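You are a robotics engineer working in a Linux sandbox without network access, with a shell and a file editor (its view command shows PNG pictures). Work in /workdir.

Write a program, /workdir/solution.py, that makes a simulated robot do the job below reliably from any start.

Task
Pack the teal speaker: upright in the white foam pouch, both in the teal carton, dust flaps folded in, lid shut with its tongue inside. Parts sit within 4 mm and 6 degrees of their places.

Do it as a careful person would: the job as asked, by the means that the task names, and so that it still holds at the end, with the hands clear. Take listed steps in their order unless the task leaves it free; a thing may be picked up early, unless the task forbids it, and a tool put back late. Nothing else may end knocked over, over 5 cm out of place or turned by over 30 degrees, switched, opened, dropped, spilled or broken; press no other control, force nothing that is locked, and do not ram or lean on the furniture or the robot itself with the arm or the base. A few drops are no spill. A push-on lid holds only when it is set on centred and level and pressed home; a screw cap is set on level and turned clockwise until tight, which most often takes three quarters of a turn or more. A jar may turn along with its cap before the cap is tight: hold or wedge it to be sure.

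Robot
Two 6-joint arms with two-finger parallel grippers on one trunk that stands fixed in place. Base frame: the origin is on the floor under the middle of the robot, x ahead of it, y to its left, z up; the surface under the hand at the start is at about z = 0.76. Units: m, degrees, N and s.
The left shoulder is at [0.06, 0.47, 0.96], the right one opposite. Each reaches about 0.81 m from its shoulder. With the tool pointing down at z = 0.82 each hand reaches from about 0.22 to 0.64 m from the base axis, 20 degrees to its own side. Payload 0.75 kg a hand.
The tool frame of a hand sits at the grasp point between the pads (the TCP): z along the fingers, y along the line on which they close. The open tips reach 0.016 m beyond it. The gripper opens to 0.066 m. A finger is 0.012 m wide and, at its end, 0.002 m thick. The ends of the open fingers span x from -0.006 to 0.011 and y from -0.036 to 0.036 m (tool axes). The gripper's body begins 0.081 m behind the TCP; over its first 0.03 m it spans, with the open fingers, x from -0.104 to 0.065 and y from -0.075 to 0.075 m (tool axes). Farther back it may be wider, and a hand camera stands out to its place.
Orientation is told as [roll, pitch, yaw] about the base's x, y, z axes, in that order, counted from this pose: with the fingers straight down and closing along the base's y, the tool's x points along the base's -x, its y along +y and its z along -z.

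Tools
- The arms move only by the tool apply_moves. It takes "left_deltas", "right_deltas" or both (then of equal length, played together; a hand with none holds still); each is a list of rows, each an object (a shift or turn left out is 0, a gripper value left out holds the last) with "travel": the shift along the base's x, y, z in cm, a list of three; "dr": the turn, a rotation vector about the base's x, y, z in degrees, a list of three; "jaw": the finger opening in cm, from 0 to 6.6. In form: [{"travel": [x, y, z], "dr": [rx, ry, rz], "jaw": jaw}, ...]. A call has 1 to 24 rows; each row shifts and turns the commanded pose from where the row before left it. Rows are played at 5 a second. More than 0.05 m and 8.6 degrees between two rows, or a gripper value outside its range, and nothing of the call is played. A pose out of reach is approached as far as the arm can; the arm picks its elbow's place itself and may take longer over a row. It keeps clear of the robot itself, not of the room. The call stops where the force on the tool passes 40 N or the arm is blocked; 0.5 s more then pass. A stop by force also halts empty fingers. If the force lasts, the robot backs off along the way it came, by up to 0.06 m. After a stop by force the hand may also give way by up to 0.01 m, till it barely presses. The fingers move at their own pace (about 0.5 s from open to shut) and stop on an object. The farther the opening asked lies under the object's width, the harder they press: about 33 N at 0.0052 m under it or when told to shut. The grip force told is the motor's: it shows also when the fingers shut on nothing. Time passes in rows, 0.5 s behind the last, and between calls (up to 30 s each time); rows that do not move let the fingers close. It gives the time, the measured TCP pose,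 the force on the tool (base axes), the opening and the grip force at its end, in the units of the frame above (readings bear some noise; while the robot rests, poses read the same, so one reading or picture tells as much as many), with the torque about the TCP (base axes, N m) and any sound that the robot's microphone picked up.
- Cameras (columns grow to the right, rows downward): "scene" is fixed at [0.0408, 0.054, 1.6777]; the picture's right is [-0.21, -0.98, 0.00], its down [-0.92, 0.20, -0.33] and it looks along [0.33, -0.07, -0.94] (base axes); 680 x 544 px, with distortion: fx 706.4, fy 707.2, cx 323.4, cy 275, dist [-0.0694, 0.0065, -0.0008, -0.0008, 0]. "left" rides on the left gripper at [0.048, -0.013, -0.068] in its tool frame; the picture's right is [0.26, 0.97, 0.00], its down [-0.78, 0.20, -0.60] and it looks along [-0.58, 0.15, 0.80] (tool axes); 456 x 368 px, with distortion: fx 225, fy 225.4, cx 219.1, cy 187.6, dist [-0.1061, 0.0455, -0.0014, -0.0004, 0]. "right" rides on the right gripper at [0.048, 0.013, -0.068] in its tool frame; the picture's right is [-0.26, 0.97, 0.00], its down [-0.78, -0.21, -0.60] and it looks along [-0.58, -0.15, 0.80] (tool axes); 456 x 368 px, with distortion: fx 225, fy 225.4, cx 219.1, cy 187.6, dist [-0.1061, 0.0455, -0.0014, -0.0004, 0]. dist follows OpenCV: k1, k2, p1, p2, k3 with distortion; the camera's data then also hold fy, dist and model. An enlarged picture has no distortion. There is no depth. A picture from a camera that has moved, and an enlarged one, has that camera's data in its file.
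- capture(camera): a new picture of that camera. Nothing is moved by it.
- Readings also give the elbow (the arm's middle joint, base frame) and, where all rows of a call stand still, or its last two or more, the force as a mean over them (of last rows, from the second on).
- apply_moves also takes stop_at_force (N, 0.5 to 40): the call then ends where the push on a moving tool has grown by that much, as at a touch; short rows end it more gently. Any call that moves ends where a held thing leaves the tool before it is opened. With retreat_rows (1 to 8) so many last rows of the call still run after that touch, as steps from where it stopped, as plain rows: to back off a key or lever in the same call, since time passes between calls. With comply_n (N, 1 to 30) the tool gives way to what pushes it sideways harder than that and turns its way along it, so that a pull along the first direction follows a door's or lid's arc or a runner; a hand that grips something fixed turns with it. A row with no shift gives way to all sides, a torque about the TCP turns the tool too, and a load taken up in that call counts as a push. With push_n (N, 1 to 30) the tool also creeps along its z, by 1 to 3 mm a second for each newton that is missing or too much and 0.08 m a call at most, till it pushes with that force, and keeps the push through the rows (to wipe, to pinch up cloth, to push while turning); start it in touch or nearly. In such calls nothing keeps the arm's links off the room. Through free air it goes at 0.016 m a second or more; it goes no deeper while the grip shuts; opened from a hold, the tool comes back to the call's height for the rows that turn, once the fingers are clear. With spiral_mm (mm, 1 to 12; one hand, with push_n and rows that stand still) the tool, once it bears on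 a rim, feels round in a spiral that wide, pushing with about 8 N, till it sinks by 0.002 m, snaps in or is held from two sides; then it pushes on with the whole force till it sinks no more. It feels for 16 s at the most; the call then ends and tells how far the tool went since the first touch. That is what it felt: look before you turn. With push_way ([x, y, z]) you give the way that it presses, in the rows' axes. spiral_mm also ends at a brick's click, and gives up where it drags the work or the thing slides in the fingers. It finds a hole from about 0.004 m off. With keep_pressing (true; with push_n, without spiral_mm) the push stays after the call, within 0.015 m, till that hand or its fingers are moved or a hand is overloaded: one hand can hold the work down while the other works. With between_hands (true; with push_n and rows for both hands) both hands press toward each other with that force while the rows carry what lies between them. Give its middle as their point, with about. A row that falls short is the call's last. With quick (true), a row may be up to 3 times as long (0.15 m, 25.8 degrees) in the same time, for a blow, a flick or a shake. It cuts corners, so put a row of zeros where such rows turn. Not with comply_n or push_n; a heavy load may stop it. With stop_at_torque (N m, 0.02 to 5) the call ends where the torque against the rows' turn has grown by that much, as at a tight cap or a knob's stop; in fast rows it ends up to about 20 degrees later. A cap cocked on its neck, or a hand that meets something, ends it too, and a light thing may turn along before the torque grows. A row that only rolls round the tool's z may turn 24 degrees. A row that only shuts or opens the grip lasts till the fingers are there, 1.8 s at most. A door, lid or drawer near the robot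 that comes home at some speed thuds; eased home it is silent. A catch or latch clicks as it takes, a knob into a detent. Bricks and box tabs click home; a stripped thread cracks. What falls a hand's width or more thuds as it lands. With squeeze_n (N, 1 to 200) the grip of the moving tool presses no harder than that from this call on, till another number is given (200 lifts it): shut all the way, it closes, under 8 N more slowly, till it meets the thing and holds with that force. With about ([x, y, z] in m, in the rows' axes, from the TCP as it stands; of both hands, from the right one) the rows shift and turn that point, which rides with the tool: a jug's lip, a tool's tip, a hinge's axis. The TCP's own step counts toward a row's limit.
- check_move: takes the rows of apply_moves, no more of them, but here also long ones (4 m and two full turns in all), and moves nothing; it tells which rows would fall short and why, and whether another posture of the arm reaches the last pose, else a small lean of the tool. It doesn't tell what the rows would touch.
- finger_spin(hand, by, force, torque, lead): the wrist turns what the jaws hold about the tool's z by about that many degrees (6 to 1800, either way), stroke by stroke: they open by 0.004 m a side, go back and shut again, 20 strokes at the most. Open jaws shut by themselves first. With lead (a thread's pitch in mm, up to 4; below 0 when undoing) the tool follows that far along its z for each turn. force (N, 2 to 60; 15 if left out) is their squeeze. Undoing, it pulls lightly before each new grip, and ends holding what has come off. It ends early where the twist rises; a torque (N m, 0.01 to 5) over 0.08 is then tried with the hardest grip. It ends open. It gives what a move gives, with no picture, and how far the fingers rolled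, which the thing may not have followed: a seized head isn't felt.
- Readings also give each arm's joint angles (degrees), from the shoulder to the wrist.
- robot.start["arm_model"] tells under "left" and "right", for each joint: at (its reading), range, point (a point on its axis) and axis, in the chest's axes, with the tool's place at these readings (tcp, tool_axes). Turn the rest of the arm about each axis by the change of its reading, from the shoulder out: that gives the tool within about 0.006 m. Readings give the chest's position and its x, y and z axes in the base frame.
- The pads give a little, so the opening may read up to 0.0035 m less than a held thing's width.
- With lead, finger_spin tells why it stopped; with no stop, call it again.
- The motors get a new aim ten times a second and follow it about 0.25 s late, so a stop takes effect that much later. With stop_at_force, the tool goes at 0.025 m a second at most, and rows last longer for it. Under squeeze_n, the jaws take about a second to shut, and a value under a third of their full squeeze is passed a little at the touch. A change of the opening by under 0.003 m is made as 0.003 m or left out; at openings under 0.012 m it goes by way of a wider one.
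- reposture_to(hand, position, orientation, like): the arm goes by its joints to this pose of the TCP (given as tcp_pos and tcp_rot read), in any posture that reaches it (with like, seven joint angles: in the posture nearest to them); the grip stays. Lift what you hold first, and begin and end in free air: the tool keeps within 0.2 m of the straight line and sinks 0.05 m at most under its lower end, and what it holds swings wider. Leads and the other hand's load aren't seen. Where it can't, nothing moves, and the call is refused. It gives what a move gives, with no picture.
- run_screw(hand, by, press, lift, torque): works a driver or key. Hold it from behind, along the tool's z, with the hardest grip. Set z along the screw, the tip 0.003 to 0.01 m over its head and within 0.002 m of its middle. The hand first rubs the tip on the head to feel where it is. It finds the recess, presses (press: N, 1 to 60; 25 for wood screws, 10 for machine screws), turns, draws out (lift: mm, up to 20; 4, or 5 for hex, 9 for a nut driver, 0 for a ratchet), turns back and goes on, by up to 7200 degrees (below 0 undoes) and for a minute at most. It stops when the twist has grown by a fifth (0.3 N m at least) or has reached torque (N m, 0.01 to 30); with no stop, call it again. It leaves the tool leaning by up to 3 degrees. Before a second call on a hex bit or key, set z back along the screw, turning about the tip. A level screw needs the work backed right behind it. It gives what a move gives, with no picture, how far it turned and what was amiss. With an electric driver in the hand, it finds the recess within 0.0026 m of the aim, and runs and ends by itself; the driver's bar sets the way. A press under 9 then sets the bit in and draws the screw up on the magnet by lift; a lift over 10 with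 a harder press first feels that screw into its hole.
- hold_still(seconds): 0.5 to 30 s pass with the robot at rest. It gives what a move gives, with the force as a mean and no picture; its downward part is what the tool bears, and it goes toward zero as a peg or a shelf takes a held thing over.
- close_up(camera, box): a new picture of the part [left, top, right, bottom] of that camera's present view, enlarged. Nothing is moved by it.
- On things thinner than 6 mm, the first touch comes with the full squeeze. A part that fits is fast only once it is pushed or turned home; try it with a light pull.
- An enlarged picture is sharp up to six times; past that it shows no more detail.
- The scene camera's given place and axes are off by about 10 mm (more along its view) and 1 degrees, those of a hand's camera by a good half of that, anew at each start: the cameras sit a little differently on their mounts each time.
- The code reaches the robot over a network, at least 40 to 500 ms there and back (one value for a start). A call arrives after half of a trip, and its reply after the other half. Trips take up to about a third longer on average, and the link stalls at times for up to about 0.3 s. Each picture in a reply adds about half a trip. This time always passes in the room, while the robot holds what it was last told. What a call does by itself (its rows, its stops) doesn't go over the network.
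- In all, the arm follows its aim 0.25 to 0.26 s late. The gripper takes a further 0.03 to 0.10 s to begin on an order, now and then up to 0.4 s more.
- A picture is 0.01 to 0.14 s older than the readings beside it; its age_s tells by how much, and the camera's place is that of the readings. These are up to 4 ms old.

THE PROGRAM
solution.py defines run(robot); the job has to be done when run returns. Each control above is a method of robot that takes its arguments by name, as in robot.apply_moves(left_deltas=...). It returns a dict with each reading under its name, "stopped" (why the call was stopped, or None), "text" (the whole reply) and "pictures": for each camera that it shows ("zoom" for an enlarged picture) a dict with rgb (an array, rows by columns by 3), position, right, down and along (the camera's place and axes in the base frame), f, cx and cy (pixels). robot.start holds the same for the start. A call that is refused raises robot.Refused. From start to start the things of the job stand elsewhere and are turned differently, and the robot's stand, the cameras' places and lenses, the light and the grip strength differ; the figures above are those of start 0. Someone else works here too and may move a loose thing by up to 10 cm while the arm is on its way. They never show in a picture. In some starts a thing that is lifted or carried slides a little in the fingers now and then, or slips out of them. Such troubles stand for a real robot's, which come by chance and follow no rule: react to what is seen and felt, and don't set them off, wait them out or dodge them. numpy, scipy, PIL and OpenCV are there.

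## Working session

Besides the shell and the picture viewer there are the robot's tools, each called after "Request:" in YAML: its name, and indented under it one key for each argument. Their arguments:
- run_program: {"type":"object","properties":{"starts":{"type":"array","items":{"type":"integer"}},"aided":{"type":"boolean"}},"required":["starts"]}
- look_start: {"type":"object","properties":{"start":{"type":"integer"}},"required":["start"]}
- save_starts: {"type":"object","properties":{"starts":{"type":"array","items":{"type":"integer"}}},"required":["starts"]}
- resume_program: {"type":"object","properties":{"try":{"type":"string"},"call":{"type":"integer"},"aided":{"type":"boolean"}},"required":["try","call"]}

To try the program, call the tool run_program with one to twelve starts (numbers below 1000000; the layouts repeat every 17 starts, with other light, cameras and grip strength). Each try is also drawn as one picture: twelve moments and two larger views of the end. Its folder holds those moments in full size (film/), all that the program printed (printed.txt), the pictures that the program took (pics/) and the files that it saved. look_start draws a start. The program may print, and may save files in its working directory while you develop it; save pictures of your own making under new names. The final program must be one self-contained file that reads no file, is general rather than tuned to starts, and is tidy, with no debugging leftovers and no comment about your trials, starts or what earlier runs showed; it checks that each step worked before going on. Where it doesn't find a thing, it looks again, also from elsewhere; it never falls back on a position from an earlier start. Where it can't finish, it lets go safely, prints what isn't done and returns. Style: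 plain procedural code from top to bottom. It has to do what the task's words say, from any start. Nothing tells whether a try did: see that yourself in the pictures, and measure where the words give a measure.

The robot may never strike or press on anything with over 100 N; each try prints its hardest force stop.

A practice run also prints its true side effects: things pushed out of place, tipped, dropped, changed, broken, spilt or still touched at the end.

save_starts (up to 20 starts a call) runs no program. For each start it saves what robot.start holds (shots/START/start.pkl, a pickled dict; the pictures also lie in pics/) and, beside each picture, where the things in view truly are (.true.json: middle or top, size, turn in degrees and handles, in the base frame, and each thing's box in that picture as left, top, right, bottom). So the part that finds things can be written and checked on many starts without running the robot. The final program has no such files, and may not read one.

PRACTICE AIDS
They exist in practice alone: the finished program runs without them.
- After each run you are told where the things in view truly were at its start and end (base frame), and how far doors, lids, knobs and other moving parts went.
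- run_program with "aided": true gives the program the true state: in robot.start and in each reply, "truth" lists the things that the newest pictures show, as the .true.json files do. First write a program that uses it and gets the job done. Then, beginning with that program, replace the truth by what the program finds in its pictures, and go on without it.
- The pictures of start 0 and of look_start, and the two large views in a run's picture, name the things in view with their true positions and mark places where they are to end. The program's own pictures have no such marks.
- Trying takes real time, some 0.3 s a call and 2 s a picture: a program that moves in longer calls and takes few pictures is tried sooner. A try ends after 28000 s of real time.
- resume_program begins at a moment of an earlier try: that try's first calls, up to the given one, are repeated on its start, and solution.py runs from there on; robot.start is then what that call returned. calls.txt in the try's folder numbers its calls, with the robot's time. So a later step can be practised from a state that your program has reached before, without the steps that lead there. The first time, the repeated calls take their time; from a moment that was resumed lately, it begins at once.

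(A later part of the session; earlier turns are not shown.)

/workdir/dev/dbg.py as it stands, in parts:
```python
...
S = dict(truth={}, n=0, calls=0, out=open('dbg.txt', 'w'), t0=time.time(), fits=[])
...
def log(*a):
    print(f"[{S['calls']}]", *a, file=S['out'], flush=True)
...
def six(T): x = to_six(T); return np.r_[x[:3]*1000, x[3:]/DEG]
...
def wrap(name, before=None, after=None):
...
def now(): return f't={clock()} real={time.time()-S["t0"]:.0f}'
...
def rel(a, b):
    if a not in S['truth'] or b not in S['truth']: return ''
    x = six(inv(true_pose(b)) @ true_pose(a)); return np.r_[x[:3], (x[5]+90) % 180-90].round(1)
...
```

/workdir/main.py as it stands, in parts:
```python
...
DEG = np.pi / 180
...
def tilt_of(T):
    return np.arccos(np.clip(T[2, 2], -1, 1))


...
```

```bash
cd /workdir && cat src/f_plan.py src/g_carry.py
```

```text
# ---------------------------------------------------------------- planning

GRIP_DEPTH = {'speaker': 0.017, 'pouch': 0.020, 'carton': 0.017}
GRIP_LINE = {'speaker': -0.0008, 'pouch': 0, 'carton': 0.0343}     # the carton is held by its front wall
HAND_BOXES = np.array([[(-0.006, -0.041, 0.004), (0.011, 0.041, 0.016)],        # fingers
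                       [(-0.013, -0.050, -0.014), (0.014, 0.050, 0.004)],
                       [(-0.023, -0.062, -0.039), (0.019, 0.062, -0.014)],
                       [(-0.030, -0.075, -0.081), (0.026, 0.075, -0.039)],
                       [(0.020, -0.035, -0.100), (0.085, 0.035, -0.052)],       # camera
                       [(-0.104, -0.075, -0.200), (0.085, 0.075, -0.081)]])     # body


def obstacles(things, but=()):
    points = [apply(thing['pose'], thing['points']) for thing in things.values()
              if thing['pose'] is not None and thing['name'] not in but]
    return np.concatenate(points + [[(0, 0, 0)]])


def room(points, T, boxes):
    """The least distance from some points to boxes that stand at the pose T."""
    P = apply(inv(T), points)[:, None]
    return norm(np.maximum(np.maximum(boxes[:, 0] - P, P - boxes[:, 1]), 0), axis=2).min()


def boxes_of(thing):
    """One box round a thing's body and one round what stands out from its top."""
    V, top = thing['mesh']['V'], HEIGHT[thing['name']]
    body = np.array([*HALF_SIZE[thing['name']], top])
    upper = V[V[:, 2] > top - 0.002]
    return np.array([[body * [-1, -1, 0], body], [upper.min(0), upper.max(0)]])


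def room_for(arm, points, H):
    """The room round a hand at the pose H and round what it holds."""
    load = room(points, H @ arm['hold'], boxes_of(arm['held'])) if arm['held'] else np.inf
    return min(load, room(points, H, HAND_BOXES))


def pose_cost(arm, points, H, point, most):
    """How awkward a working pose is; infinite where it is out of reach or too tight."""
    near = norm(H[:2, 3] - arm['shoulder'][:2]) < 0.7
    pose = leaned(arm, H, point, most, LOWEST[2] + 3 * DEG) if near else None
    gap = -1 if pose is None else room(points, pose, HAND_BOXES)
    if gap < 0.004 or not reaches(arm, pose, 3 * DEG):
        return np.inf
    q = joints_for(arm, pose)
    return (tilt_of(pose @ inv(H)) / DEG + max(0, 0.02 - gap) / 0.004
            + (max(0, EASY_ELBOW - q[2]) / (7 * DEG)) ** 2 + (q[5] / (120 * DEG)) ** 2)


def grips(arms, things, name):
    """The ways to hold a thing across its width, as (cost, arm, the thing's pose in the hand)."""
    thing = things[name]
    if thing['pose'] is None:
        return [(0, arm, arm['hold']) for arm in arms if arm['held'] is thing]
    points, found = obstacles(things, but=[name]), []
    middle = [0, GRIP_LINE[name], HEIGHT[name] - GRIP_DEPTH[name]]
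    pitches = np.array([0, -10, 10] if name == 'carton' else [0, -10, 10, -20, 20]) * DEG
    for arm, flip, pitch in itertools.product(arms, FLIPS, pitches):
        grip = frame(flip[:3, :3] @ ry(pitch) @ DOWN, middle) @ frame(p=-TIP)
        cost = pose_cost(arm, points, thing['pose'] @ grip, TIP, 5 * DEG) + abs(pitch) / (9 * DEG)
        found += [(cost, arm, inv(grip))] if cost < np.inf else []
    return found


def best_way(options, points, places, heights):
    """The cheapest of some grips to bring a thing down at one of some places, as (cost, arm, hold, place)."""
    best = (np.inf, None, None, None)
    for (cost, arm, hold), place in itertools.product(options, places):
        for height, most, weight in zip(heights, (6 * DEG, 1.5 * DEG), (0.4, 1)):
            if cost < best[0]:
                cost += weight * pose_cost(arm, points, place @ shift(z=height) @ inv(hold), hold[:3, 3], most)
        if cost < best[0]:
            best = (cost, arm, hold, place)
    return best


def way_into(arms, things, name, container):
    rim, places = HEIGHT[container], [things[container]['pose'] @ flip for flip in FLIPS]
    return best_way(grips(arms, things, name), obstacles(things, but=[name, container]), places,
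                    (rim + 0.006, rim + GRIP_DEPTH[name] - HEIGHT[name]))


def transfers(things):
    return [pair for pair in (('speaker', 'pouch'), ('pouch', 'carton')) if pair[0] in things]


def with_pose(things, name, pose):
    return {**things, name: dict(things[name], pose=pose)}


def at_berth(carton):
    """Whether the carton stands where both arms can work on its lid."""
    off = to_six(inv(carton['berth']) @ carton['pose'])
    return norm(off[:2]) < 0.03 and abs(off[5]) < 9 * DEG


def way_to_berth(arms, things):
    carton, points = things['carton'], obstacles(things, but=['carton'])
    free = room(points, carton['berth'], boxes_of(carton)) > 0.015
    return best_way(grips(arms, things, 'carton'), points, [carton['berth']] * int(free), (0.005, 0))


def hitch(arms, things):
    """How awkward the steps that remain are; a next step that no arm can make counts heavily."""
    cost, most = (min(way_into(arms, things, 'speaker', 'pouch')[0], 60), 8) if 'speaker' in things else (0, 20)
    if not at_berth(things['carton']):
        cost += min(way_to_berth(arms, things)[0] / 4, most)
        things = with_pose(things, 'carton', things['carton']['berth'])
    return cost + (min(way_into(arms, things, 'pouch', 'carton')[0], most) if 'pouch' in things else 0)


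def free_places(arms, things, area, name):
    """Free places for a thing on the bench, those that both arms reach well first."""
    points, found = obstacles(things, but=[name]), []
    if name == 'pouch':
        points = np.r_[points, apply(things['carton']['berth'], things['carton']['points'])]
    points[:, 2] = TABLE
    boxes = boxes_of(things[name]) * [1, 1, 0]
    for yaw in np.arange(0, 360 if name == 'carton' else 180, 30) * DEG:
        half = np.abs(rz(yaw)[:2, :2]) @ HALF_SIZE[name]
        for x, y in itertools.product(*map(np.arange, area[0] + half, area[1] - half, (0.02, 0.02))):
            place = frame(rz(yaw), [x, y, TABLE])
            gap = room(points, place, boxes)
            far = max(norm((place[:3, 3] - arm['shoulder'])[:2]) for arm in arms)
            if gap > 0.02:
                found.append((max(far, 0.52) + max(0, 0.055 - gap), place))
    return [place for _, place in sorted(found, key=lambda entry: entry[0])]


def way_aside(arms, things, area, name):
    """The best place to set a thing down for what follows, as (cost, arm, hold, place)."""
    options, points = grips(arms, things, name), obstacles(things, but=[name])
    places = free_places(arms, things, area, name) if options else []
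    if name == 'carton' and way_to_berth(arms, things)[1]:
        places.insert(0, things[name]['berth'])
    best, tried = (np.inf, None, None, None), 0
    for place in places:
        cost, arm, hold, place = best_way(options, points, [place @ flip for flip in FLIPS[:1 + (name != 'carton')]],
                                          (0.02, 0))
        if cost < np.inf:
            cost = cost / 2 + hitch(arms, with_pose(things, name, place))
            best, tried = min(best, (cost, arm, hold, place), key=lambda entry: entry[0]), tried + 1
        if tried > (20 if best[0] < 8 else 100):
            break
    return best


def centring_move(arms, things):
    """A move, as below, for a speaker that has come to rest near an end of the pouch, or else None.

    The pouch is let fall a few millimetres with one end low; the speaker then slides towards that end.
    """
    pouch = things.get('pouch')
    if not pouch or not pouch['contents'] or abs(pouch['seat'][0, 3]) < 0.0023 or pouch['carried'] > 5:
        return None
    slant = np.clip(-pouch['seat'][0, 3] / 0.0003, -12, 12) * DEG
    place = pouch['pose'] @ frame(ry(slant), [0, 0, 0.0075 + HALF_SIZE['pouch'][0] * abs(slant)])
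    way = best_way(grips(arms, things, 'pouch'), obstacles(things, but=['pouch']), [place], (0.02, 0))
    return ('pouch', *way[1:]) if way[0] < 15 else None


def next_move(arms, things, area):
    """What to carry next, as (name, arm, hold, goal); the goal is a container's name or a place.

    The carton goes to its berth while it is still empty, so that nothing shifts in it afterwards.
    """
    name, goal = transfers(things)[0] if transfers(things) else (None, 'carton')
    if goal == 'carton' and not at_berth(things['carton']):
        name, cost, (arm, hold, goal) = 'carton', hitch(arms, things), way_to_berth(arms, things)[1:]
    else:
        cost, arm, hold, _ = way_into(arms, things, name, goal)
    if arm and cost < 7:
        return name, arm, hold, goal
    moves = [(hitch(arms, things), name, arm, hold, goal)] if arm else []
    for other in ('pouch', 'speaker', 'carton'):
        if other in things and all(move[0] > (7 if other == 'pouch' else 12) for move in moves):
            cost, arm, hold, place = way_aside(arms, things, area, other)
            moves += [(cost + 3 + 3 * things[other]['carried'], other, arm, hold, place)] if arm else []
    if not moves:
        raise Trouble('no arm can move the %s on' % name)
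    return min(moves, key=lambda entry: entry[0])[1:]


# ---------------------------------------------------------------- picking and placing

CARRY_HEIGHTS = (0.11, 0.135, 0.16, 0.19)
SEAT = 0.004                                                         # the height of a container's floor
OPENING = {'speaker': WIDE, 'pouch': WIDE, 'carton': 0.026}
LIFT = {'speaker': 0.02, 'pouch': 0.02, 'carton': 0.006}             # over the free bench
RELEASE = {'speaker': 0.057, 'pouch': WIDE, 'carton': 0.020}


def travel(arm, things, H, heights, **options):
    """Go to the pose H at the lowest of some heights that clears the things."""
    points = obstacles(things)
    for height in heights:
        via = [lifted(arm, hand(arm), height), lifted(arm, H, height)]
        if all(room_for(arm, points, hand(arm, q)) > 0.01 for q in line_to(arm, via[1], 0.015, via[0])):
            break
    move(arm, [*via, H], step=0.025 if arm['held'] else 0.035, **options)


def lower(arm, above, H, point):
    """Go down from one pose to another; if something is in the way, come back and return False."""
    now, sag = hand(arm), arm['sag']
    goal = frame((now @ inv(above))[:3, :3], apply(H, point)) @ frame(p=-apply(H, point)) @ H
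    for _ in range(2):
        move(arm, [goal], step=0.012)
        if apply(hand(arm), point)[2] < apply(H, point)[2] + 0.006:
            return True
    arm['sag'] = sag
    move(arm, [now])
    return False


def pick(arm, things, name, hold):
    """Take a thing so that it has the pose 'hold' in the hand."""
    thing, entry = things[name], GRIP_DEPTH[name] + 0.006

    def over(rise, lean):
        return within_reach(arm, shift(z=rise) @ thing['pose'] @ inv(hold), TIP, lean * DEG)

    for _ in range(4):
        view_from_above(arm, things, name, yaw_of(thing['pose'] @ inv(hold) @ frame(DOWN)), doubt=0.03)
        if room(obstacles(things, but=[name]), over(0, 8), HAND_BOXES) < 0.001:
            raise Trouble('there is no room for the hand round the %s' % name)
        seen = thing['pose']
        move(arm, [over(entry + 0.015, 16)], jaw=OPENING[name])
        look(arm, things, name, doubt=0.008, needed=name != 'carton')
        if norm((thing['pose'] - seen)[:2, 3]) > 0.008:
            continue
        above = over(entry, 10)
        move(arm, [above], step=0.015)
        settle(arm, above, TIP, within=0.0007 if name == 'pouch' else 0.002)
        if lower(arm, above, over(0, 8), TIP):
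            break
    else:
        raise Trouble('the fingers do not get round the %s' % name)
    settle(arm, over(0, 8), TIP, within=0.003 if name == 'carton' else 0.0013, below=0.004)
    set_jaw(arm, 0, squeeze_n=25 if name == 'speaker' or thing['contents'] else 3 if name == 'pouch' else 12)
    arm.update(held=thing, hold=inv(hand(arm)) @ thing['pose'], origin=thing['pose'])
    thing.update(pose=None, touches=thing['touches'] + 1)
    if name == 'pouch' and thing['contents']:
        reshape(thing, [0.92])
    move(arm, [lifted(arm, hand(arm), LIFT[name])], step=0.012)
    check_load(arm)


def let_go(arm):
    """Open the fingers a little and rise; returns the load's last pose."""
    name, pose = arm['held']['name'], hand(arm) @ arm['hold']
    set_jaw(arm, RELEASE[name])
    forget_load(arm)
    move(arm, [lifted(arm, hand(arm), apply(hand(arm), TIP)[2] - TABLE + 0.04)], step=0.015)
    return pose


def load_at(arm, pose, lean):
    return within_reach(arm, pose @ inv(arm['hold']), arm['hold'][:3, 3], lean * DEG)


def set_down(arm, things, place):
    """Stand the load on the bench."""
    thing, lift = arm['held'], LIFT[arm['held']['name']]
    travel(arm, things, load_at(arm, shift(z=lift) @ place, 10), (lift, *CARRY_HEIGHTS))
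    measure_hold(arm, things, hand_picture(arm, np.zeros((0, 3)))[0])
    move(arm, [load_at(arm, shift(z=-0.0015) @ place, 3)], step=0.008, touching=True)
    pose = let_go(arm)
    thing.update(pose=frame(rz(yaw_of(pose)), [*pose[:2, 3], TABLE]), carried=thing['carried'] + 1)
    if not thing['contents']:
        view_from_above(arm, things, thing['name'])
    elif not shows_speaker(arm, things, thing['name']):
        raise Trouble('the speaker is not seen in the %s' % thing['name'])


def side_view(arm, things, container, H):
    """The pose beside H from which the camera best fixes a container's place past the load, and how firmly."""
    thing, points, found = things[container], obstacles(things), [(-np.inf, 0, H)]
    for aside, back, height in itertools.product((-0.115, -0.085, 0.085, 0.115), (-0.035, -0.005, 0.025),
                                                 (0.11, 0.15, 0.19)):
        V = lifted(arm, frame(p=H[:3, :2] @ [back, aside] * [1, 1, 0]) @ H, height)
        if reaches(arm, V) and room_for(arm, points, V) > 0.012:
            T = inv(V @ arm['mount']) @ thing['pose']
            edges = outline(thing['mesh'], T, in_hand(arm), step=0.005)
            seen = is_strong(edges) & in_view(arm['lens'], pixels(arm['lens'], apply(T, edges['P'])), 12)
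            rows = np.c_[edges['N'][:, :2], np.cross(edges['P'], edges['N'])[:, 2] / 0.03][seen]
            firmness = np.sqrt(abs(np.linalg.eigvalsh(rows.T @ rows)[0]))
            found.append((firmness - tilt_of(V @ inv(H)) / (15 * DEG) - 8 * height, firmness, V))
    return max(found, key=lambda entry: entry[0])[1:]


def put_into(arm, things, container):
    """Lower the load into a container till the fingertips are at the rim, and let it go."""
    thing, target, rim = arm['held'], things[container], HEIGHT[container]
    place = way_into([arm], things, thing['name'], container)[3]
    if place is None:
        raise Trouble('the %s arm does not reach the %s' % (arm['side'], container))
    flip = inv(target['pose']) @ place

    def at(height, lean):
        return load_at(arm, target['pose'] @ flip @ shift(z=height), lean)

    def deepest():
        tips = apply(inv(arm['hold']), TIP + [(-0.005, 0, 0), (0.005, 0, 0)])
        return at(rim + 0.004 - tips[:, 2].min(), 3)

    firmness, beside = side_view(arm, things, container, at(rim + 0.018, 15))
    if firmness > 2:
        travel(arm, things, beside, CARRY_HEIGHTS)
        look(arm, things, container, doubt=0.006)
    travel(arm, things, at(rim + 0.018, 15), CARRY_HEIGHTS)
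    for _ in range(3):
        if not measure_hold(arm, things, hand_picture(arm, np.zeros((0, 3)))[0]):
            raise Trouble('the %s has moved in the fingers' % thing['name'])
        foot, above = arm['hold'][:3, 3], at(rim + 0.008, 8)
        move(arm, [above])
        settle(arm, above, foot, within=0.0012)
        if lower(arm, above, at(rim - 0.012, 6), foot):
            break
    else:
        raise Trouble('the %s does not enter the %s' % (thing['name'], container))
    target['touches'] += 1
    if not lower(arm, at(rim - 0.012, 6), shift(z=0.004) @ deepest(), foot):
        raise Trouble('the %s sticks in the %s' % (thing['name'], container))
    look(arm, things, container, doubt=0.004, needed=False)
    settle(arm, deepest(), arm['hold'][:3, 3], within=0.001)
    let_go(arm)
    if not is_seated(arm, things, thing['name'], container):
        raise Trouble('the %s is not seen in the %s' % (thing['name'], container))


def shows_speaker(arm, things, container):
    """Look for the knob and key of a speaker that stands on a container's floor, and note its seat there."""
    pic, T = view_from_above(arm, things, container)
    wrap = [moved(pouch_mesh(FIRST_FORM['pouch']), shift(z=SEAT))] if container == 'carton' else []
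    others = in_hand(arm) + [moved(mesh, T) for mesh in (things[container]['mesh'], *wrap)]

    def controls(edges):
        return is_strong(edges) & (np.abs(edges['P'][:, :2]) < [0.03, 0.015]).all(1)

    U, _, quality = best_of(fit(pic, speaker_mesh, T @ shift(z=SEAT * (1 + len(wrap))) @ flip, np.zeros(0), others,
                                STANDING, 0.007, controls) for flip in FLIPS)
    seat = inv(T) @ U
    if quality < 0.55 or norm(seat[:2, 3]) > 0.012:
        return False
    things[container].update(contents=[moved(speaker_mesh(), seat), *wrap], seat=seat)
    return True


def is_seated(arm, things, name, container):
    """See whether a thing sits in its container; if so, it is a part of that from now on."""
    things[name]['pose'] = None
    if shows_speaker(arm, things, container):
        del things[name]
    return name not in things
```

```bash
cd /workdir && cat src/h_fold.py src/z_run.py; cat dev/dbg.py dev/sol_dbg.py dev/build.sh
```

```text
# ---------------------------------------------------------------- shutting the carton
# The carton stands with its front towards the left arm. The right arm works from behind it.
# Places in this part are in the carton's frame.

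LAP = 0.012                      # how far a fingertip reaches past the free edge that it pushes
STROKE_GAP = 0.036
TUCK_LEAN = 28 * DEG             # the back of a finger then stands nearly upright
TUCK_LID = 21 * DEG              # the lid's angle while the tongue is bent in
TUCKED = np.array([0, 0.0326, 0.1225])    # the fingertips' place that holds the tongue just inside the wall
BEFORE_LID = np.array([0, 0.065, 0.147])
UNFOLDED = 35                    # the tongue's angle in degrees, once its crease is opened


def tips_at(place, point, yaw=0, lean=0):
    """The hand's pose with its fingertips at a point, turned by yaw and leaned to the carton's front."""
    return place @ frame(rx(-lean) @ rz(yaw) @ DOWN, point) @ frame(p=-TIP)


def on_lid(radius, angle, over=0):
    return np.array([0, *LID_HINGE]) + rx(angle) @ [0, radius, over]


def follow(arm, poses, **options):
    """Pass through some poses, one to a row, while touching the carton."""
    poses = [within_reach(arm, H, TIP, 15 * DEG) for H in poses]
    drive(arm, [joints_for(arm, H) for H in poses], touching=True, **options)


def approach(arm, things, H, away, jaw):
    """Go to the pose H by way of a pose that far away from it."""
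    H = within_reach(arm, H, TIP, 15 * DEG)
    travel(arm, things, lifted(arm, shift(*away) @ H, 0), OVER_ALL + np.array([0, 0.03, 0.06]), jaw=jaw)
    move(arm, [H], step=0.02)
    settle(arm, H, TIP, within=0.0025, below=0.003)


def expect(carton, **angles):
    """Note the angles, in degrees, that the folds should have now."""
    folds = carton['form'].copy()
    for part, angle in angles.items():
        folds[{'flaps': list(FLAPS), 'lid': LID, 'tongue': TONGUE}[part]] = angle * DEG
    reshape(carton, folds)
    carton['touches'] += 1


def fold_flap(arm, things, part):
    """Get behind a dust flap with the inside of one finger, lift it over and press it down."""
    carton, end = things['carton'], (1, -1)[part]
    start = max(carton['form'][part] + 3 * DEG, np.pi / 2)
    way = [(FLAP_LENGTH * np.cos(a), FLAP_LENGTH * np.sin(a) - LAP - 0.01 * (a - np.pi / 2))
           for a in np.arange(start, np.pi / 2, -7.5 * DEG)]
    way += [(FLAP_LENGTH - LAP) * np.array([np.cos(a), np.sin(a)]) for a in np.r_[90:10:-7.5, 9, 5, 2, 0] * DEG]
    way = [(way[0][0] - 0.008, way[0][1]), *way]
    poses = [tips_at(carton['pose'], [end * (FLAP_HINGE[0] - inward - STROKE_GAP / 2), -0.004, FLAP_HINGE[1] + up],
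                     -np.pi / 2) for inward, up in way]
    approach(arm, things, poses[0], (0, 0, 0.04), STROKE_GAP)
    follow(arm, poses[1:], rest=3)
    move(arm, [lifted(arm, hand(arm), HEIGHT['carton'] + 0.04)], step=0.015)


def raise_lid(arm, things):
    """Pinch the tongue and swing the lid up by it.

    This also opens the tongue's crease, so that the tongue will press on the front wall and hold the lid.
    """
    carton = things['carton']
    poses = [tips_at(carton['pose'], on_lid(LID_LENGTH, angle), lean=20 * DEG) @ shift(z=-0.0035)
             for angle in np.linspace(carton['form'][LID], 85 * DEG, 15)]
    approach(arm, things, poses[0], -0.035 * poses[0][:3, 2], 0.026)
    set_jaw(arm, 0, squeeze_n=3)
    follow(arm, poses[1:], rest=9)
    set_jaw(arm, 0.05)
    expect(carton, lid=105, tongue=UNFOLDED)
    move(arm, [drawn_back(arm, 0.05)])


def pusher_pose(place, angle):
    return tips_at(place, on_lid(0.048, angle, 0.005), np.pi / 2, -60 * DEG)


def push_lid(arm, angle):
    """Take the shut fingers along the lid's arc to that angle."""
    angles = np.linspace(arm['at'], angle, int(abs(arm['at'] - angle) / (4 * DEG)) + 2)[1:]
    follow(arm, [pusher_pose(arm['carton'], a) for a in angles])
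    arm['at'] = angle


def get_behind_lid(arm, things):
    """Bring the pushing hand to the outside of the lid; it keeps its own measure of the carton."""
    carton = things['carton']
    pose, form = carton['pose'], carton['form']
    view_from_above(arm, things, 'carton', yaw_of(pose) + np.pi / 2, doubt=0.03)
    arm.update(carton=carton['pose'], at=max(form[LID] + 14 * DEG, 45 * DEG))
    approach(arm, things, pusher_pose(arm['carton'], arm['at']), (0, -0.06, 0.025), 0.0)
    carton['pose'] = pose
    reshape(carton, form)


def lower_lid(front, rear, things):
    """Hold both dust flaps down while the lid comes over them; sprung up, they would jam it."""
    def holding(y, rise):
        return tips_at(things['carton']['pose'], [0, y, 0.1205 + rise], -np.pi / 2, 60 * DEG)

    approach(front, things, holding(0.015, 0.032), (0, 0.085, 0.03), WIDE)
    move(front, [holding(0.015, 0)], step=0.012, touching=True)
    push_lid(rear, 46 * DEG)
    expect(things['carton'], flaps=5, lid=46)
    move(front, [holding(0.05, 0.008), holding(0.08, 0.012), holding(0.11, 0.05)], step=0.015)


def tucking(things, point):
    return tips_at(things['carton']['pose'], point, lean=TUCK_LEAN)


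def watch_lid(front, things, doubt=0.006):
    """Look from the tucking hand; returns the lid's angle and the fingertips' place."""
    _, T = look(front, things, 'carton', doubt, [0.01, 0.01, 0.003, 0.01, 0.01, 0.05], least=0.5)
    things['carton']['pose'] = hand(front) @ front['mount'] @ T
    return things['carton']['form'][LID], apply(inv(front['mount'] @ T), TIP)


def bend_tongue(front, rear, things, lid):
    """Bend the tongue in with the back of a finger; returns the lid's angle and the fingertips' place.

    The finger follows the arc of the tongue's edge, which would not slide on it.
    """
    for _ in range(3):
        if not -3.5 * DEG < lid - TUCK_LID < 1.5 * DEG:
            push_lid(rear, rear['at'] - np.clip(lid - TUCK_LID, -5 * DEG, 12 * DEG))
            lid = watch_lid(front, things)[0]
    arc = [on_lid(LID_LENGTH, TUCK_LID) + rx(TUCK_LID - bend) @ [0, TONGUE_LENGTH, 0] - [0, 0, under]
           for bend, under in np.linspace((25 * DEG, 0.006), (99 * DEG, 0.0038), 12)]
    move(front, [tucking(things, arc[0] + [0, 0.008, 0])], step=0.012)
    settle(front, tucking(things, arc[0] + [0, 0.008, 0]), TIP, within=0.0015, below=0.003)
    watch_lid(front, things)
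    follow(front, [tucking(things, point) for point in [arc[0] + [0, 0.004, 0], *arc]], rest=1)
    expect(things['carton'], tongue=100)
    return watch_lid(front, things)


def leave_tongue(front, things):
    move(front, [tucking(things, TUCKED + [0, 0.012, 0.002]), tucking(things, BEFORE_LID)], step=0.008)


def tuck_tongue(front, rear, things, lid):
    """Bend the tongue in and lower the lid till the tongue is behind the front wall.

    It is bent no farther and no longer than needed, as it must keep its spring to hold the lid.
    """
    for _ in range(3):
        lid, tips = bend_tongue(front, rear, things, lid)
        if tips[1] < TUCKED[1] + 0.0025:
            break
        leave_tongue(front, things)
        lid = watch_lid(front, things)[0]
    else:
        raise Trouble('the tongue does not bend in')
    for _ in range(3):
        miss = (TUCKED - tips) * [0, 1, 1]
        if miss[1] > -0.0009 and abs(miss[2]) < 0.004:
            break
        nudge(front, things['carton']['pose'][:3, :3] @ np.clip(miss, -0.002, 0.002))
        lid, tips = watch_lid(front, things)
    for most in (20 * DEG, 5 * DEG):
        push_lid(rear, rear['at'] - min(lid - 8 * DEG, most))
        expect(things['carton'], lid=9)
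        lid = watch_lid(front, things)[0]
        if lid < 11.5 * DEG:
            break
    leave_tongue(front, things)


def ease_off(arm):
    """Take the fingers off the lid very slowly; let go briskly, it would follow them up."""
    drive(arm, [arm['q']], touching=True, rest=2)
    pressed = apply(hand(arm), TIP)[2]
    for _ in range(6):
        nudge(arm, np.array([0, 0, 0.0045]), rows=24, rest=0)
        if apply(hand(arm), TIP)[2] > pressed + 0.002:
            break
    arm['at'] = 8 * DEG


def shut_lid(front, rear, things):
    """Tuck the tongue in and press the lid home, till it stays shut.

    If the lid springs open, it is pressed down once with the tongue outside, which opens that crease again.
    """
    carton, clear, springy = things['carton'], 26, True
    push_lid(rear, clear * DEG)
    expect(carton, lid=min(clear, carton['form'][LID] / DEG))
    travel(front, things, tucking(things, BEFORE_LID), (0.16, OVER_ALL), jaw=0.0, squeeze_n=10)
    lid = watch_lid(front, things, doubt=0.012)[0]
    if lid > 45 * DEG:
        raise Trouble('the lid does not come down')
    for ajar in np.linspace(2.5, 4.5, 12) * DEG:
        tucks = springy and lid > 14 * DEG
        springy = not springy and lid > 14 * DEG
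        if tucks:
            tuck_tongue(front, rear, things, lid)
        push_lid(rear, -6 * DEG)
        if tucks:
            ease_off(rear)
        push_lid(rear, clear * DEG)
        expect(carton, lid=0, tongue=88)
        front['robot'].hold_still(seconds=3)
        lid = watch_lid(front, things)[0]
        if lid < ajar:
            return
    raise Trouble('the lid does not stay shut')


def shut_carton(arms, things):
    """Make the folds that are still to be made, and look at the carton after each."""
    (front, rear), carton = arms, things['carton']
    view_from_above(front, things, 'carton', yaw_of(carton['pose']), doubt=0.03)
    for _ in range(3):
        flaps = [part for part in FLAPS if carton['form'][part] > 70 * DEG]
        if not flaps or carton['form'][LID] < 75 * DEG:
            break
        for part in flaps:
            fold_flap(front, things, part)
        expect(carton, flaps=42)
        view_from_above(front, things, 'carton', yaw_of(carton['pose']) + np.pi / 2)
    else:
        raise Trouble('the dust flaps do not stay folded')
    if carton['form'][LID] > 120 * DEG:
        raise_lid(front, things)
        view_from_above(front, things, 'carton', yaw_of(carton['pose']))
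        if carton['form'][LID] > 120 * DEG:
            raise Trouble('the lid was not raised')
    park(front)
    get_behind_lid(rear, things)
    if carton['form'][LID] > 58 * DEG:
        lower_lid(front, rear, things)
    shut_lid(front, rear, things)


# ---------------------------------------------------------------- the job

def distance(arm, thing):
    return norm((thing['pose'][:3, 3] - arm['shoulder'])[:2])


def nearest(arms, thing):
    return min((arm for arm in arms if not arm['held']), key=lambda arm: distance(arm, thing))


def make_ready(arms, arm, things):
    """Clear the way for an arm, and calibrate it if this is its first turn."""
    for other in arms:
        if other is not arm:
            park(other)
    if not arm['ready']:
        names = [name for name in things if name != 'speaker' and things[name]['pose'] is not None]
        get_ready(arm, things, min(names, key=lambda name: distance(arm, things[name]) - 0.15 * (name == 'pouch')))


def withdraw(arms):
    """Open the fingers that hold nothing, and park both hands; the carton is stood down where it is."""
    for arm in arms:
        drive(arm, [], touching=True)
        if arm['held'] and arm['held']['name'] == 'carton':
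            move(arm, [shift(z=TABLE - apply(hand(arm), lowest_point(arm))[2]) @ hand(arm)], step=0.01, touching=True)
            let_go(arm)
        if arm['held'] and arm['gap'] < 0.03:
            forget_load(arm)
        if not arm['held'] and arm['gap'] < 0.01:
            set_jaw(arm, 0.014)
        park(arm)
        if not arm['held'] and arm['gap'] < 0.06:
            set_jaw(arm, WIDE, squeeze_n=200)


def empty_hands(arms, things, area):
    """Set down what a hand still holds, at a free place or else where it came from."""
    for arm in arms:
        if arm['held']:
            place = way_aside([arm], things, area, arm['held']['name'])[3]
            set_down(arm, things, arm['origin'] if place is None else place)


def survey(arms, things, bench, pic):
    """Lay out the work area; the first look of a hand shows the scene camera's error."""
    area, sighted = work_area(pic, things), things['pouch']['pose']
    make_ready(arms, nearest(arms, things['pouch']), things)
    error = (things['pouch']['pose'] - sighted)[:2, 3]
    for name in ('speaker', 'carton'):
        things[name]['pose'] = shift(*error) @ things[name]['pose']
    bench.update(area=area + error, error=error)
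    things['carton']['berth'] = frame(rz(5 * DEG), [max(0.35, bench['area'][0, 0] + 0.062), 0.135, TABLE])


def take_stock(robot, arms, things, bench):
    """Find every thing anew, also one that has dropped into its container, and free the hands."""
    withdraw(arms)
    pic = robot.capture(camera='scene')['pictures']['scene']
    view, first = shift(*bench['error']) @ camera_of(pic), dict(transfers(things)[:1])
    for name, thing in list(things.items())[::-1]:
        if any(arm['held'] is thing for arm in arms):
            continue
        thing['touches'] += 1
        if name in first and bench['area'] is not None and things[first[name]]['pose'] is not None:
            arm, thing['pose'] = nearest(arms, things[first[name]]), None
            make_ready(arms, arm, things)
            if is_seated(arm, things, name, first[name]):
                continue
        pose = find_on_bench(pic, view, thing)
        thing['pose'] = find_by_hand(arms, thing) if pose is None else pose
    if bench['area'] is None:
        survey(arms, things, bench, pic)
    empty_hands(arms, things, bench['area'])


def carry(arms, things, name, arm, hold, goal):
    """Bring a thing into a container, which the hand first measures with its view free, or to a place."""
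    make_ready(arms, arm, things)
    if isinstance(goal, str):
        place = best_way([(0, arm, hold)], obstacles({}), [things[goal]['pose'] @ flip for flip in FLIPS],
                         (HEIGHT[goal], HEIGHT[goal] / 3))[3]
        view_from_above(arm, things, goal, None if place is None else yaw_of(place @ inv(hold) @ frame(DOWN)), 0.03)
        pick(arm, things, name, hold)
        put_into(arm, things, goal)
    else:
        pick(arm, things, name, hold)
        set_down(arm, things, goal)


def pack(arms, things, area):
    """Put the speaker into the pouch and the pouch into the carton, and have that at its berth."""
    carton = things['carton']
    for _ in range(14):
        if not transfers(things) and (at_berth(carton) or carton['form'][LID] < 120 * DEG):
            return
        carry(arms, things, *(centring_move(arms, things) or next_move(arms, things, area)))
    raise Trouble('the things were moved about to no end')


def run(robot):
    arms, things = [new_arm(robot, side) for side in ('left', 'right')], new_things()
    bench, done = dict(area=None, error=np.zeros(2)), False
    for _ in range(8):
        try:
            take_stock(robot, arms, things, bench)
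            pack(arms, things, bench['area'])
            for arm in arms[::-1]:
                make_ready(arms, arm, things)
            shut_carton(arms, things)
            done = True
            break
        except (Trouble, robot.Refused) as trouble:
            print('Going on from a new look:', trouble)
    try:
        withdraw(arms)
        empty_hands(arms, things, bench['area'])
        withdraw(arms)
    except (Trouble, robot.Refused) as trouble:
        print('The hands are not clear:', trouble)
    if not done:
        undone = ['the %s is not in the %s' % pair for pair in transfers(things)]
        print('Not done: ' + ', '.join(undone + ['the carton is not shut']))
"""Development wrapper: logs truth, calls and fit overlays of main.py."""
import sys, time, pickle, os; sys.path.insert(0, '/workdir')
import numpy as np, cv2
import main as m
from main import *
from PIL import Image
np.set_printoptions(precision=2, suppress=True, linewidth=200)
S = dict(truth={}, n=0, calls=0, out=open('dbg.txt', 'w'), t0=time.time(), fits=[])
NAMES = {'teal carton': 'carton', 'white foam pouch': 'pouch', 'teal speaker': 'speaker', 'left teal dust flap': 'f+', 'right teal dust flap': 'f-', 'teal carton lid': 'lid', 'tongue of the teal carton': 'tongue'}
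def log(*a):
    print(f"[{S['calls']}]", *a, file=S['out'], flush=True)
def note(r):
    for t in r.get('truth') or []:
        if t['name'] in NAMES: S['truth'][NAMES[t['name']]] = t
def state(only=None):
    o = []
    for n, t in sorted(S['truth'].items()):
        if only and n not in only: continue
        o.append(f"{n} {t['now']}" if 'now' in t else f"{n[:3]} {np.round(np.array(t['centre'])*1000).astype(int).tolist()} {t.get('yaw')} t{t.get('tilt')}")
    return ' '.join(o)
FOLDS = ('f+', 'f-', 'lid', 'tongue')
def true_pose(n):
    t = S['truth'][n]; return frame(rz(t['yaw']*DEG), [*t['centre'][:2], t['centre'][2]-t['size'][2]/2])
def six(T): x = to_six(T); return np.r_[x[:3]*1000, x[3:]/DEG]
class TimeUp(Exception): pass
class Proxy:
    def __init__(s, robot): s.r = robot; s.start = robot.start; s.Refused = robot.Refused; note(robot.start)
    def __getattr__(s, k):
        f = getattr(s.r, k)
        def call(**kw):
            r = f(**kw); S['calls'] += 1; note(r); S['clock'] = r.get('clock', S.get('clock', 0)); S['reply'] = r
            extra = [l for l in r['text'].split('\n') if l and not l.startswith(('left_', 'right_', 'chest', 'clock', 'taken', 'left joints', 'right joints', 'truth')) and 'times;' not in l]
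            extra = [l for l in extra if not l.startswith('stops so far')]
            if r.get('stopped') or extra: log('  !', k, r.get('stopped'), ' | '.join(extra)[:300])
            if S['clock'] > S.get('limit', 9e9) and not S.get('over'): S['over'] = True; raise TimeUp()
            return r
        return call
def overlay(pic, mesh, T, others, q):
    img = pic['rgb'].copy()
    try: e = m.outline(mesh, T, others)
    except Exception: return
    for p, s in zip(pixels(pic, apply(T, e['P'])), is_strong(e)):
        if np.abs(p).max() < 3000: cv2.circle(img, tuple(np.round(p*16).astype(int)), 16, (255, 0, 0) if s else (0, 0, 255), -1, cv2.LINE_AA, 4)
    cv2.putText(img, f"{S['n']} c{S['calls']} q{q:.2f}", (4, 16), 0, 0.55, (255, 255, 0), 2)
    Image.fromarray(img).save(f"fit_{S['n']:03d}.jpg", quality=85); S['n'] += 1
_fit = m.fit
def fit(pic, build, T, form, others, *a, **k):
    U, f, q = _fit(pic, build, T, form, others, *a, **k); overlay(pic, build(f), U, others, q); S['q'] = q; S['form'] = f; S.setdefault('qs', []).append(q)
    return U, f, q
m.fit = fit
def wrap(name, before=None, after=None):
    f = getattr(m, name)
    def g(*a, **k):
        x = before(*a, **k) if before else None
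        try: r = f(*a, **k)
        except Trouble as e: log('FAIL', name, e, 'fit', S['n']-1, round(S.get('q', 0), 2)); raise
        if after: after(x, r, *a, **k)
        return r
    setattr(m, name, g); globals()[name] = g
def clock(): return S.get('clock', 0)
def now(): return f't={clock()} real={time.time()-S["t0"]:.0f}'
def after_look(before, r, arm, things, name, *a, **k):
    if r[1] is None: return log('look', arm['side'][0], name, 'fit', S['n']-1, f"q{S['q']:.2f}", 'NONE')
    T = hand(arm) @ arm['mount'] @ r[1]
    log('look', arm['side'][0], name, 'fit', S['n']-1, f"q{S['q']:.2f}", 'change', six(inv(before) @ things[name]['pose'])[[0, 1, 2, 5]].round(1), 'tilt', (T[:2, 2]/DEG).round(1),
        *(('vs truth', ((things[name]['pose']-true_pose(name))[:3, 3]*1000).round(1)) if name in S['truth'] else ()),
        *(('folds', (things[name]['form']/DEG).round(1), state(FOLDS)) if name == 'carton' and not arm['held'] else ()))
wrap('look', lambda arm, things, name, *a, **k: things[name]['pose'], after_look)
wrap('find_fingers', None, lambda x, r, arm: log('fingers', arm['side'][0], f'q{S["q"]:.2f}', six(inv(arm['given']) @ arm['mount'])[:3]))
wrap('find_on_bench', None, lambda x, r, pic, view, thing: log('bench', thing['name'], 'fit', S['n']-1, f"q{S.get('q', 0):.2f}", None if r is None else six(r)[[0, 1, 5]].round(), state([thing['name']])))
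err = lambda arm, H, point: ((apply(hand(arm), point)-apply(H, point))*1000).round(1)
def before_settle(arm, H, point, **k): S['settle'] = (H, point, [err(arm, H, point)])
def after_settle(x, r, arm, H, point, **k): log('  settle', *S.pop('settle')[2], 'turn', six(inv(H) @ hand(arm))[3:].round(1), 'elbow', round(arm['q'][2]/DEG))
wrap('settle', before_settle, after_settle)
wrap('drive', None, lambda x, r, arm, *a, **k: 'settle' in S and S['settle'][2].append(err(arm, *S['settle'][:2])))
wrap('set_jaw', None, lambda x, r, arm, gap, **k: log('  jaw', gap, k, arm['gap'], r.get(arm['side']+'_finger_force'), state(['carton', 'pouch', 'speaker', 'lid', 'tongue'] if len(S['world'][1]) == 1 else ['pouch', 'speaker'])))
wrap('lower', None, lambda x, r, arm, above, H, point: log('  lower', r, err(arm, H, point)))
wrap('measure_hold', lambda arm, *a: arm['hold'], lambda x, r, arm, *a: log('  hold', r, 'fit', S['n']-1, f"q{S['q']:.2f}", 'gap', arm['gap'], 'change', six(inv(x @ shift(z=0.08)) @ arm['hold'] @ shift(z=0.08)).round(1), 'tips', (apply(inv(arm['hold']), TIP)*1000).round(1)))
wrap('next_move', None, lambda x, r, *a: log('== move', r[0], r[1]['side'], 'pitch', round(tilt_of(frame(DOWN) @ r[2])/DEG), r[3] if isinstance(r[3], str) else six(r[3])[[0, 1, 5]].round(), now()))
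def rel(a, b):
    if a not in S['truth'] or b not in S['truth']: return ''
    x = six(inv(true_pose(b)) @ true_pose(a)); return np.r_[x[:3], (x[5]+90) % 180-90].round(1)
wrap('is_seated', None, lambda x, r, arm, things, name, c: log('SEAT', name, r, 'q', np.round(S['qs'][-2:], 2), 'seen', ((things[c]['contents'][0]['V'][:128].mean(0)-speaker_mesh()['V'][:128].mean(0))*1000).round(1) if r else '', 'true', rel('speaker', 'pouch'), rel('pouch', 'carton') if c == 'carton' else ''))
wrap('side_view', None, lambda x, r, *a: log('  side view firmness', round(r[0], 1)))
wrap('nudge', None, lambda x, r, arm, step, **k: log('  nudge', (step*1000).round(1), 'z', round(apply(hand(arm), TIP)[2]*1000-760, 1), state(['lid', 'tongue'])))
wrap('survey', None, lambda x, r, arms, things, bench, pic: log('area', bench['area'].ravel().round(3)*1000, 'error', bench['error']*1000))
def checkpoint(tag):
    arms, things, bench = S['world']
    pickle.dump(([{k: v for k, v in arm.items() if k != 'robot'} for arm in arms], things, bench, S['truth']), open(f"ck_{S['calls']}.pkl", 'wb'))
    log('CK', tag, state(), *(('IN', rel('speaker', 'pouch'), rel('pouch', 'carton')) if len(things) == 1 else ()), now())
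def restore(robot, run, call):
    arms, things, bench, truth = pickle.load(open(f'/workdir/runs/{run}/ck_{call}.pkl', 'rb'))
    S['calls'] = call; S['truth'] = truth; robot = Proxy(robot)
    for arm in arms: arm['robot'] = robot
    S['world'] = arms, things, bench
    return robot, arms, things, bench
wrap('take_stock', lambda robot, arms, things, bench: S.update(world=(arms, things, bench)), lambda x, r, *a: checkpoint('stock'))
for name in ('pick', 'carry', 'fold_flap', 'raise_lid', 'get_behind_lid', 'lower_lid', 'tuck_tongue', 'ease_off', 'shut_lid'):
    wrap(name, None, lambda x, r, *a, name=name, **k: checkpoint(name))
wrap('watch_lid', None, lambda x, r, *a, **k: log('  watch lid', round(r[0]/DEG, 1), 'tips', (r[1]*1000).round(1)))
wrap('push_lid', None, lambda x, r, arm, angle: log('  push', round(angle/DEG, 1), 'tips', (apply(inv(arm['carton']) @ hand(arm), TIP)*1000).round(1), 'F', S['reply'].get(arm['side']+'_force')))
wrap('follow', None, lambda x, r, arm, poses, **k: log('  follow miss', err(arm, poses[-1], TIP), 'elbow', round(arm['q'][2]/DEG), state(['carton', 'lid', 'tongue'])))
import sys, os; sys.path.insert(0, '/workdir/dev')
import dbg
def run(robot):
    dbg.S['limit'] = 620
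    try: dbg.m.run(dbg.Proxy(robot))
    except dbg.TimeUp: print('time up')
    dbg.log('END', dbg.state(), dbg.now())
#!/bin/sh
cat /workdir/src/*.py > /workdir/main.py
```

```bash
cd /workdir && cat >> dev/dbg.py <<'EOF'
wrap('centring_move', None, lambda x, r, *a: r and log('== CENTRE', r[1]['side'], 'slant', round(tilt_of(r[3])/DEG, 1), now()))
wrap('shows_speaker', None, lambda x, r, arm, things, c: log('  SHOWS', c, r, 'q', np.round(S['qs'][-2:], 2), 'seat', six(things[c]['seat'])[:2].round(1) if r else '', 'true', rel('speaker', 'pouch'), rel('pouch', 'carton') if c == 'carton' else ''))
EOF
cp dev/sol_dbg.py solution.py; time python3 dev/mock.py 3 2>&1 | tail -5; grep -E "==|CK|FAIL|SHOWS|SEAT" /tmp/mock/dbg.txt | cut -c1-220 | head -40
```

```text
3 t=282 calls=165 ['speaker falls 23 into pouch', 'pouch falls -3 into None', 'pouch falls 45 into carton'] spe [0.7, 0.2, 4.0, 0.0] pou [-0.2, 0.7, 4.0, 0.3] folds [ 0.  0.  0. 88.]
[19] CK stock car [371, 135, 818] 3 t0 pou [440, -200, 805] 123 t0 spe [320, -77, 802] 30 t0 t=25.0 real=8
[19] == move speaker right pitch 10 pouch t=25.0 real=8
[29] CK pick car [371, 135, 818] 3 t0 pou [440, -200, 805] 123 t0 spe [322, -73, 824] 30 t1 t=39.5 real=9
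[43]   SHOWS pouch True q [1.   0.18] seat [0.7 0.3] true [0.7 0.2 4.  0. ] 
[43] SEAT speaker True q [1.   0.18] seen [0.7 0.3 4. ] true [0.7 0.2 4.  0. ] 
[43] CK carry car [371, 135, 818] 3 t0 pou [440, -200, 805] 123 t0 spe [439, -200, 806] 123 t0 t=59.5 real=9
[43] == move pouch right pitch 0 [319. -48.   0.] t=59.5 real=10
[51] CK pick car [371, 135, 818] 3 t0 pou [443, -197, 826] 123 t1 spe [443, -197, 827] 123 t1 t=67.9 real=10
[59]   SHOWS pouch True q [1.   0.18] seat [0.7 0.2] true [0.7 0.2 4.  0. ] 
[59] CK carry car [371, 135, 818] 3 t0 pou [317, -52, 805] 0 t0 spe [318, -52, 806] 0 t0 t=80.9 real=11
[59] == move pouch left pitch 0 carton t=80.9 real=11
[86] CK pick car [371, 135, 818] 3 t0 pou [318, -55, 825] 0 t0 spe [319, -55, 826] 0 t0 t=118.3 real=13
[99]   SHOWS carton True q [1.   0.16] seat [0.4 0.9] true [0.7 0.2 4.  0. ] [-0.2  0.7  4.   0. ]
[99] SEAT pouch True q [1.   0.16] seen [0.4 0.9 8. ] true [0.7 0.2 4.  0. ] [-0.2  0.7  4.   0. ]
[99] CK carry car [371, 135, 818] 3 t0 pou [371, 136, 809] 3 t0 spe [371, 136, 810] 3 t0 IN [0.7 0.2 4.  0. ] [-0.2  0.7  4.   0. ] t=136.1 real=14
[106] CK fold_flap car [371, 135, 818] 3 t0 pou [371, 136, 809] 3 t0 spe [371, 136, 810] 3 t0 IN [0.7 0.2 4.  0. ] [-0.2  0.7  4.   0. ] t=154.6 real=15
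[111] CK fold_flap car [371, 135, 818] 3 t0 pou [371, 136, 809] 3 t0 spe [371, 136, 810] 3 t0 IN [0.7 0.2 4.  0. ] [-0.2  0.7  4.   0. ] t=167.2 real=15
[120] CK raise_lid car [371, 135, 818] 3 t0 pou [371, 136, 809] 3 t0 spe [371, 136, 810] 3 t0 IN [0.7 0.2 4.  0. ] [-0.2  0.7  4.   0. ] t=190.9 real=15
[128] CK get_behind_lid car [371, 135, 818] 3 t0 pou [371, 136, 809] 3 t0 spe [371, 136, 810] 3 t0 IN [0.7 0.2 4.  0. ] [-0.2  0.7  4.   0. ] t=205.7 real=17
[133] CK lower_lid car [371, 135, 818] 3 t0 pou [371, 136, 809] 3 t0 spe [371, 136, 810] 3 t0 IN [0.7 0.2 4.  0. ] [-0.2  0.7  4.   0. ] t=221.7 real=17
[146] CK tuck_tongue car [371, 135, 818] 3 t0 pou [371, 136, 809] 3 t0 spe [371, 136, 810] 3 t0 IN [0.7 0.2 4.  0. ] [-0.2  0.7  4.   0. ] t=239.8 real=19
[152] CK ease_off car [371, 135, 818] 3 t0 pou [371, 136, 809] 3 t0 spe [371, 136, 810] 3 t0 IN [0.7 0.2 4.  0. ] [-0.2  0.7  4.   0. ] t=264.0 real=19
[155] CK shut_lid car [371, 135, 818] 3 t0 pou [371, 136, 809] 3 t0 spe [371, 136, 810] 3 t0 IN [0.7 0.2 4.  0. ] [-0.2  0.7  4.   0. ] t=265.7 real=20
real	0m20.429s
user	0m27.329s
sys	0m0.505s
```

```bash
cd /workdir && for d in runs/03[2-4]_* runs/042_*; do echo "$d: $(cat $d/printed.txt | cut -c1-110 | tr '\n' ';' | sed 's/Going on from a new look://g' | cut -c1-330)"; done
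```

```text
runs/032_start0:  the left arm was stopped: stopped in row 8 (left hand): the held thing left the tool; the left arm was stopped: stopped in row 9 (left hand): the held thing left the tool; the carton is not in sight; the carton is not in sight; the carton is not in sight; the carton is not in sight; the carton is not in sight; the carton is not
runs/032_start1:  the pouch does not enter the carton; the carton is not where it was seen before; the carton is not where it was seen before; the carton is not where it was seen before; the carton is not in sight; the carton is not in sight; the carton is not in sight; the carton is not in sight;Not done: the carton is not shut;
runs/032_start2:  the speaker has moved in the fingers; the speaker has moved in the fingers; the speaker has moved in the fingers; the speaker has moved in the fingers; the speaker has moved in the fingers; the speaker has moved in the fingers; the speaker has moved in the fingers; the speaker has moved in the fingers;The hands are not clear: t
runs/032_start4:  the speaker is not where it was seen before; the pouch is not where it was seen before; the pouch is not where it was seen before; the pouch is not where it was seen before; the pouch is not where it was seen before; the pouch is not where it was seen before; the pouch is not where it was seen before; the pouch is not where it 
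runs/032_start5:  the left arm was stopped: stopped in row 6 (left hand): the held thing left the tool; the carton is not where it was seen before; the carton is not in sight; the carton is not in sight; the lid does not stay shut; the lid does not stay shut; the carton is not in sight; the carton is not where it was seen before;Not done: the ca
runs/032_start6:  the speaker is not seen in the pouch; the things were moved about to no end; the things were moved about to no end; the things were moved about to no end; the things were moved about to no end; the things were moved about to no end; the things were moved about to no end; the things were moved about to no end;Not done: the speak
runs/033_start0:  the lid does not stay shut;time up;
runs/033_start1:  the lid does not stay shut; the lid does not stay shut;time up;
runs/033_start15:  the lid does not stay shut; the lid does not stay shut;time up;
runs/033_start2:  the lid does not stay shut; the lid does not stay shut;time up;
runs/033_start4:  the lid does not stay shut; the lid does not stay shut;time up;
runs/033_start5:  the lid does not stay shut; the lid does not stay shut;time up;
runs/033_start6:  the pouch is not where it was seen before; the lid does not stay shut; the lid does not stay shut;time up;
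runs/033_start7:  the right arm was stopped: stopped in row 5 (right hand): the force on the tool pass;
runs/034_start10:  the lid does not stay shut;time up;
runs/034_start3:  the carton is not where it was seen before; the lid does not stay shut;time up;
runs/034_start8:  the lid does not stay shut;time up;
runs/034_start9:  the right arm was stopped: stopped in row 8 (right hand): the held thing left the to;
runs/042_start11:  the pouch is not seen in the carton; the pouch is not where it was seen before; the pouch is not where it was seen before; the pouch is not where it was seen before;time up;
runs/042_start12: 
runs/042_start13:  the pouch is not seen in the carton; the pouch is not where it was seen before; the dust flaps do not stay folded;time up;
runs/042_start14: 
```

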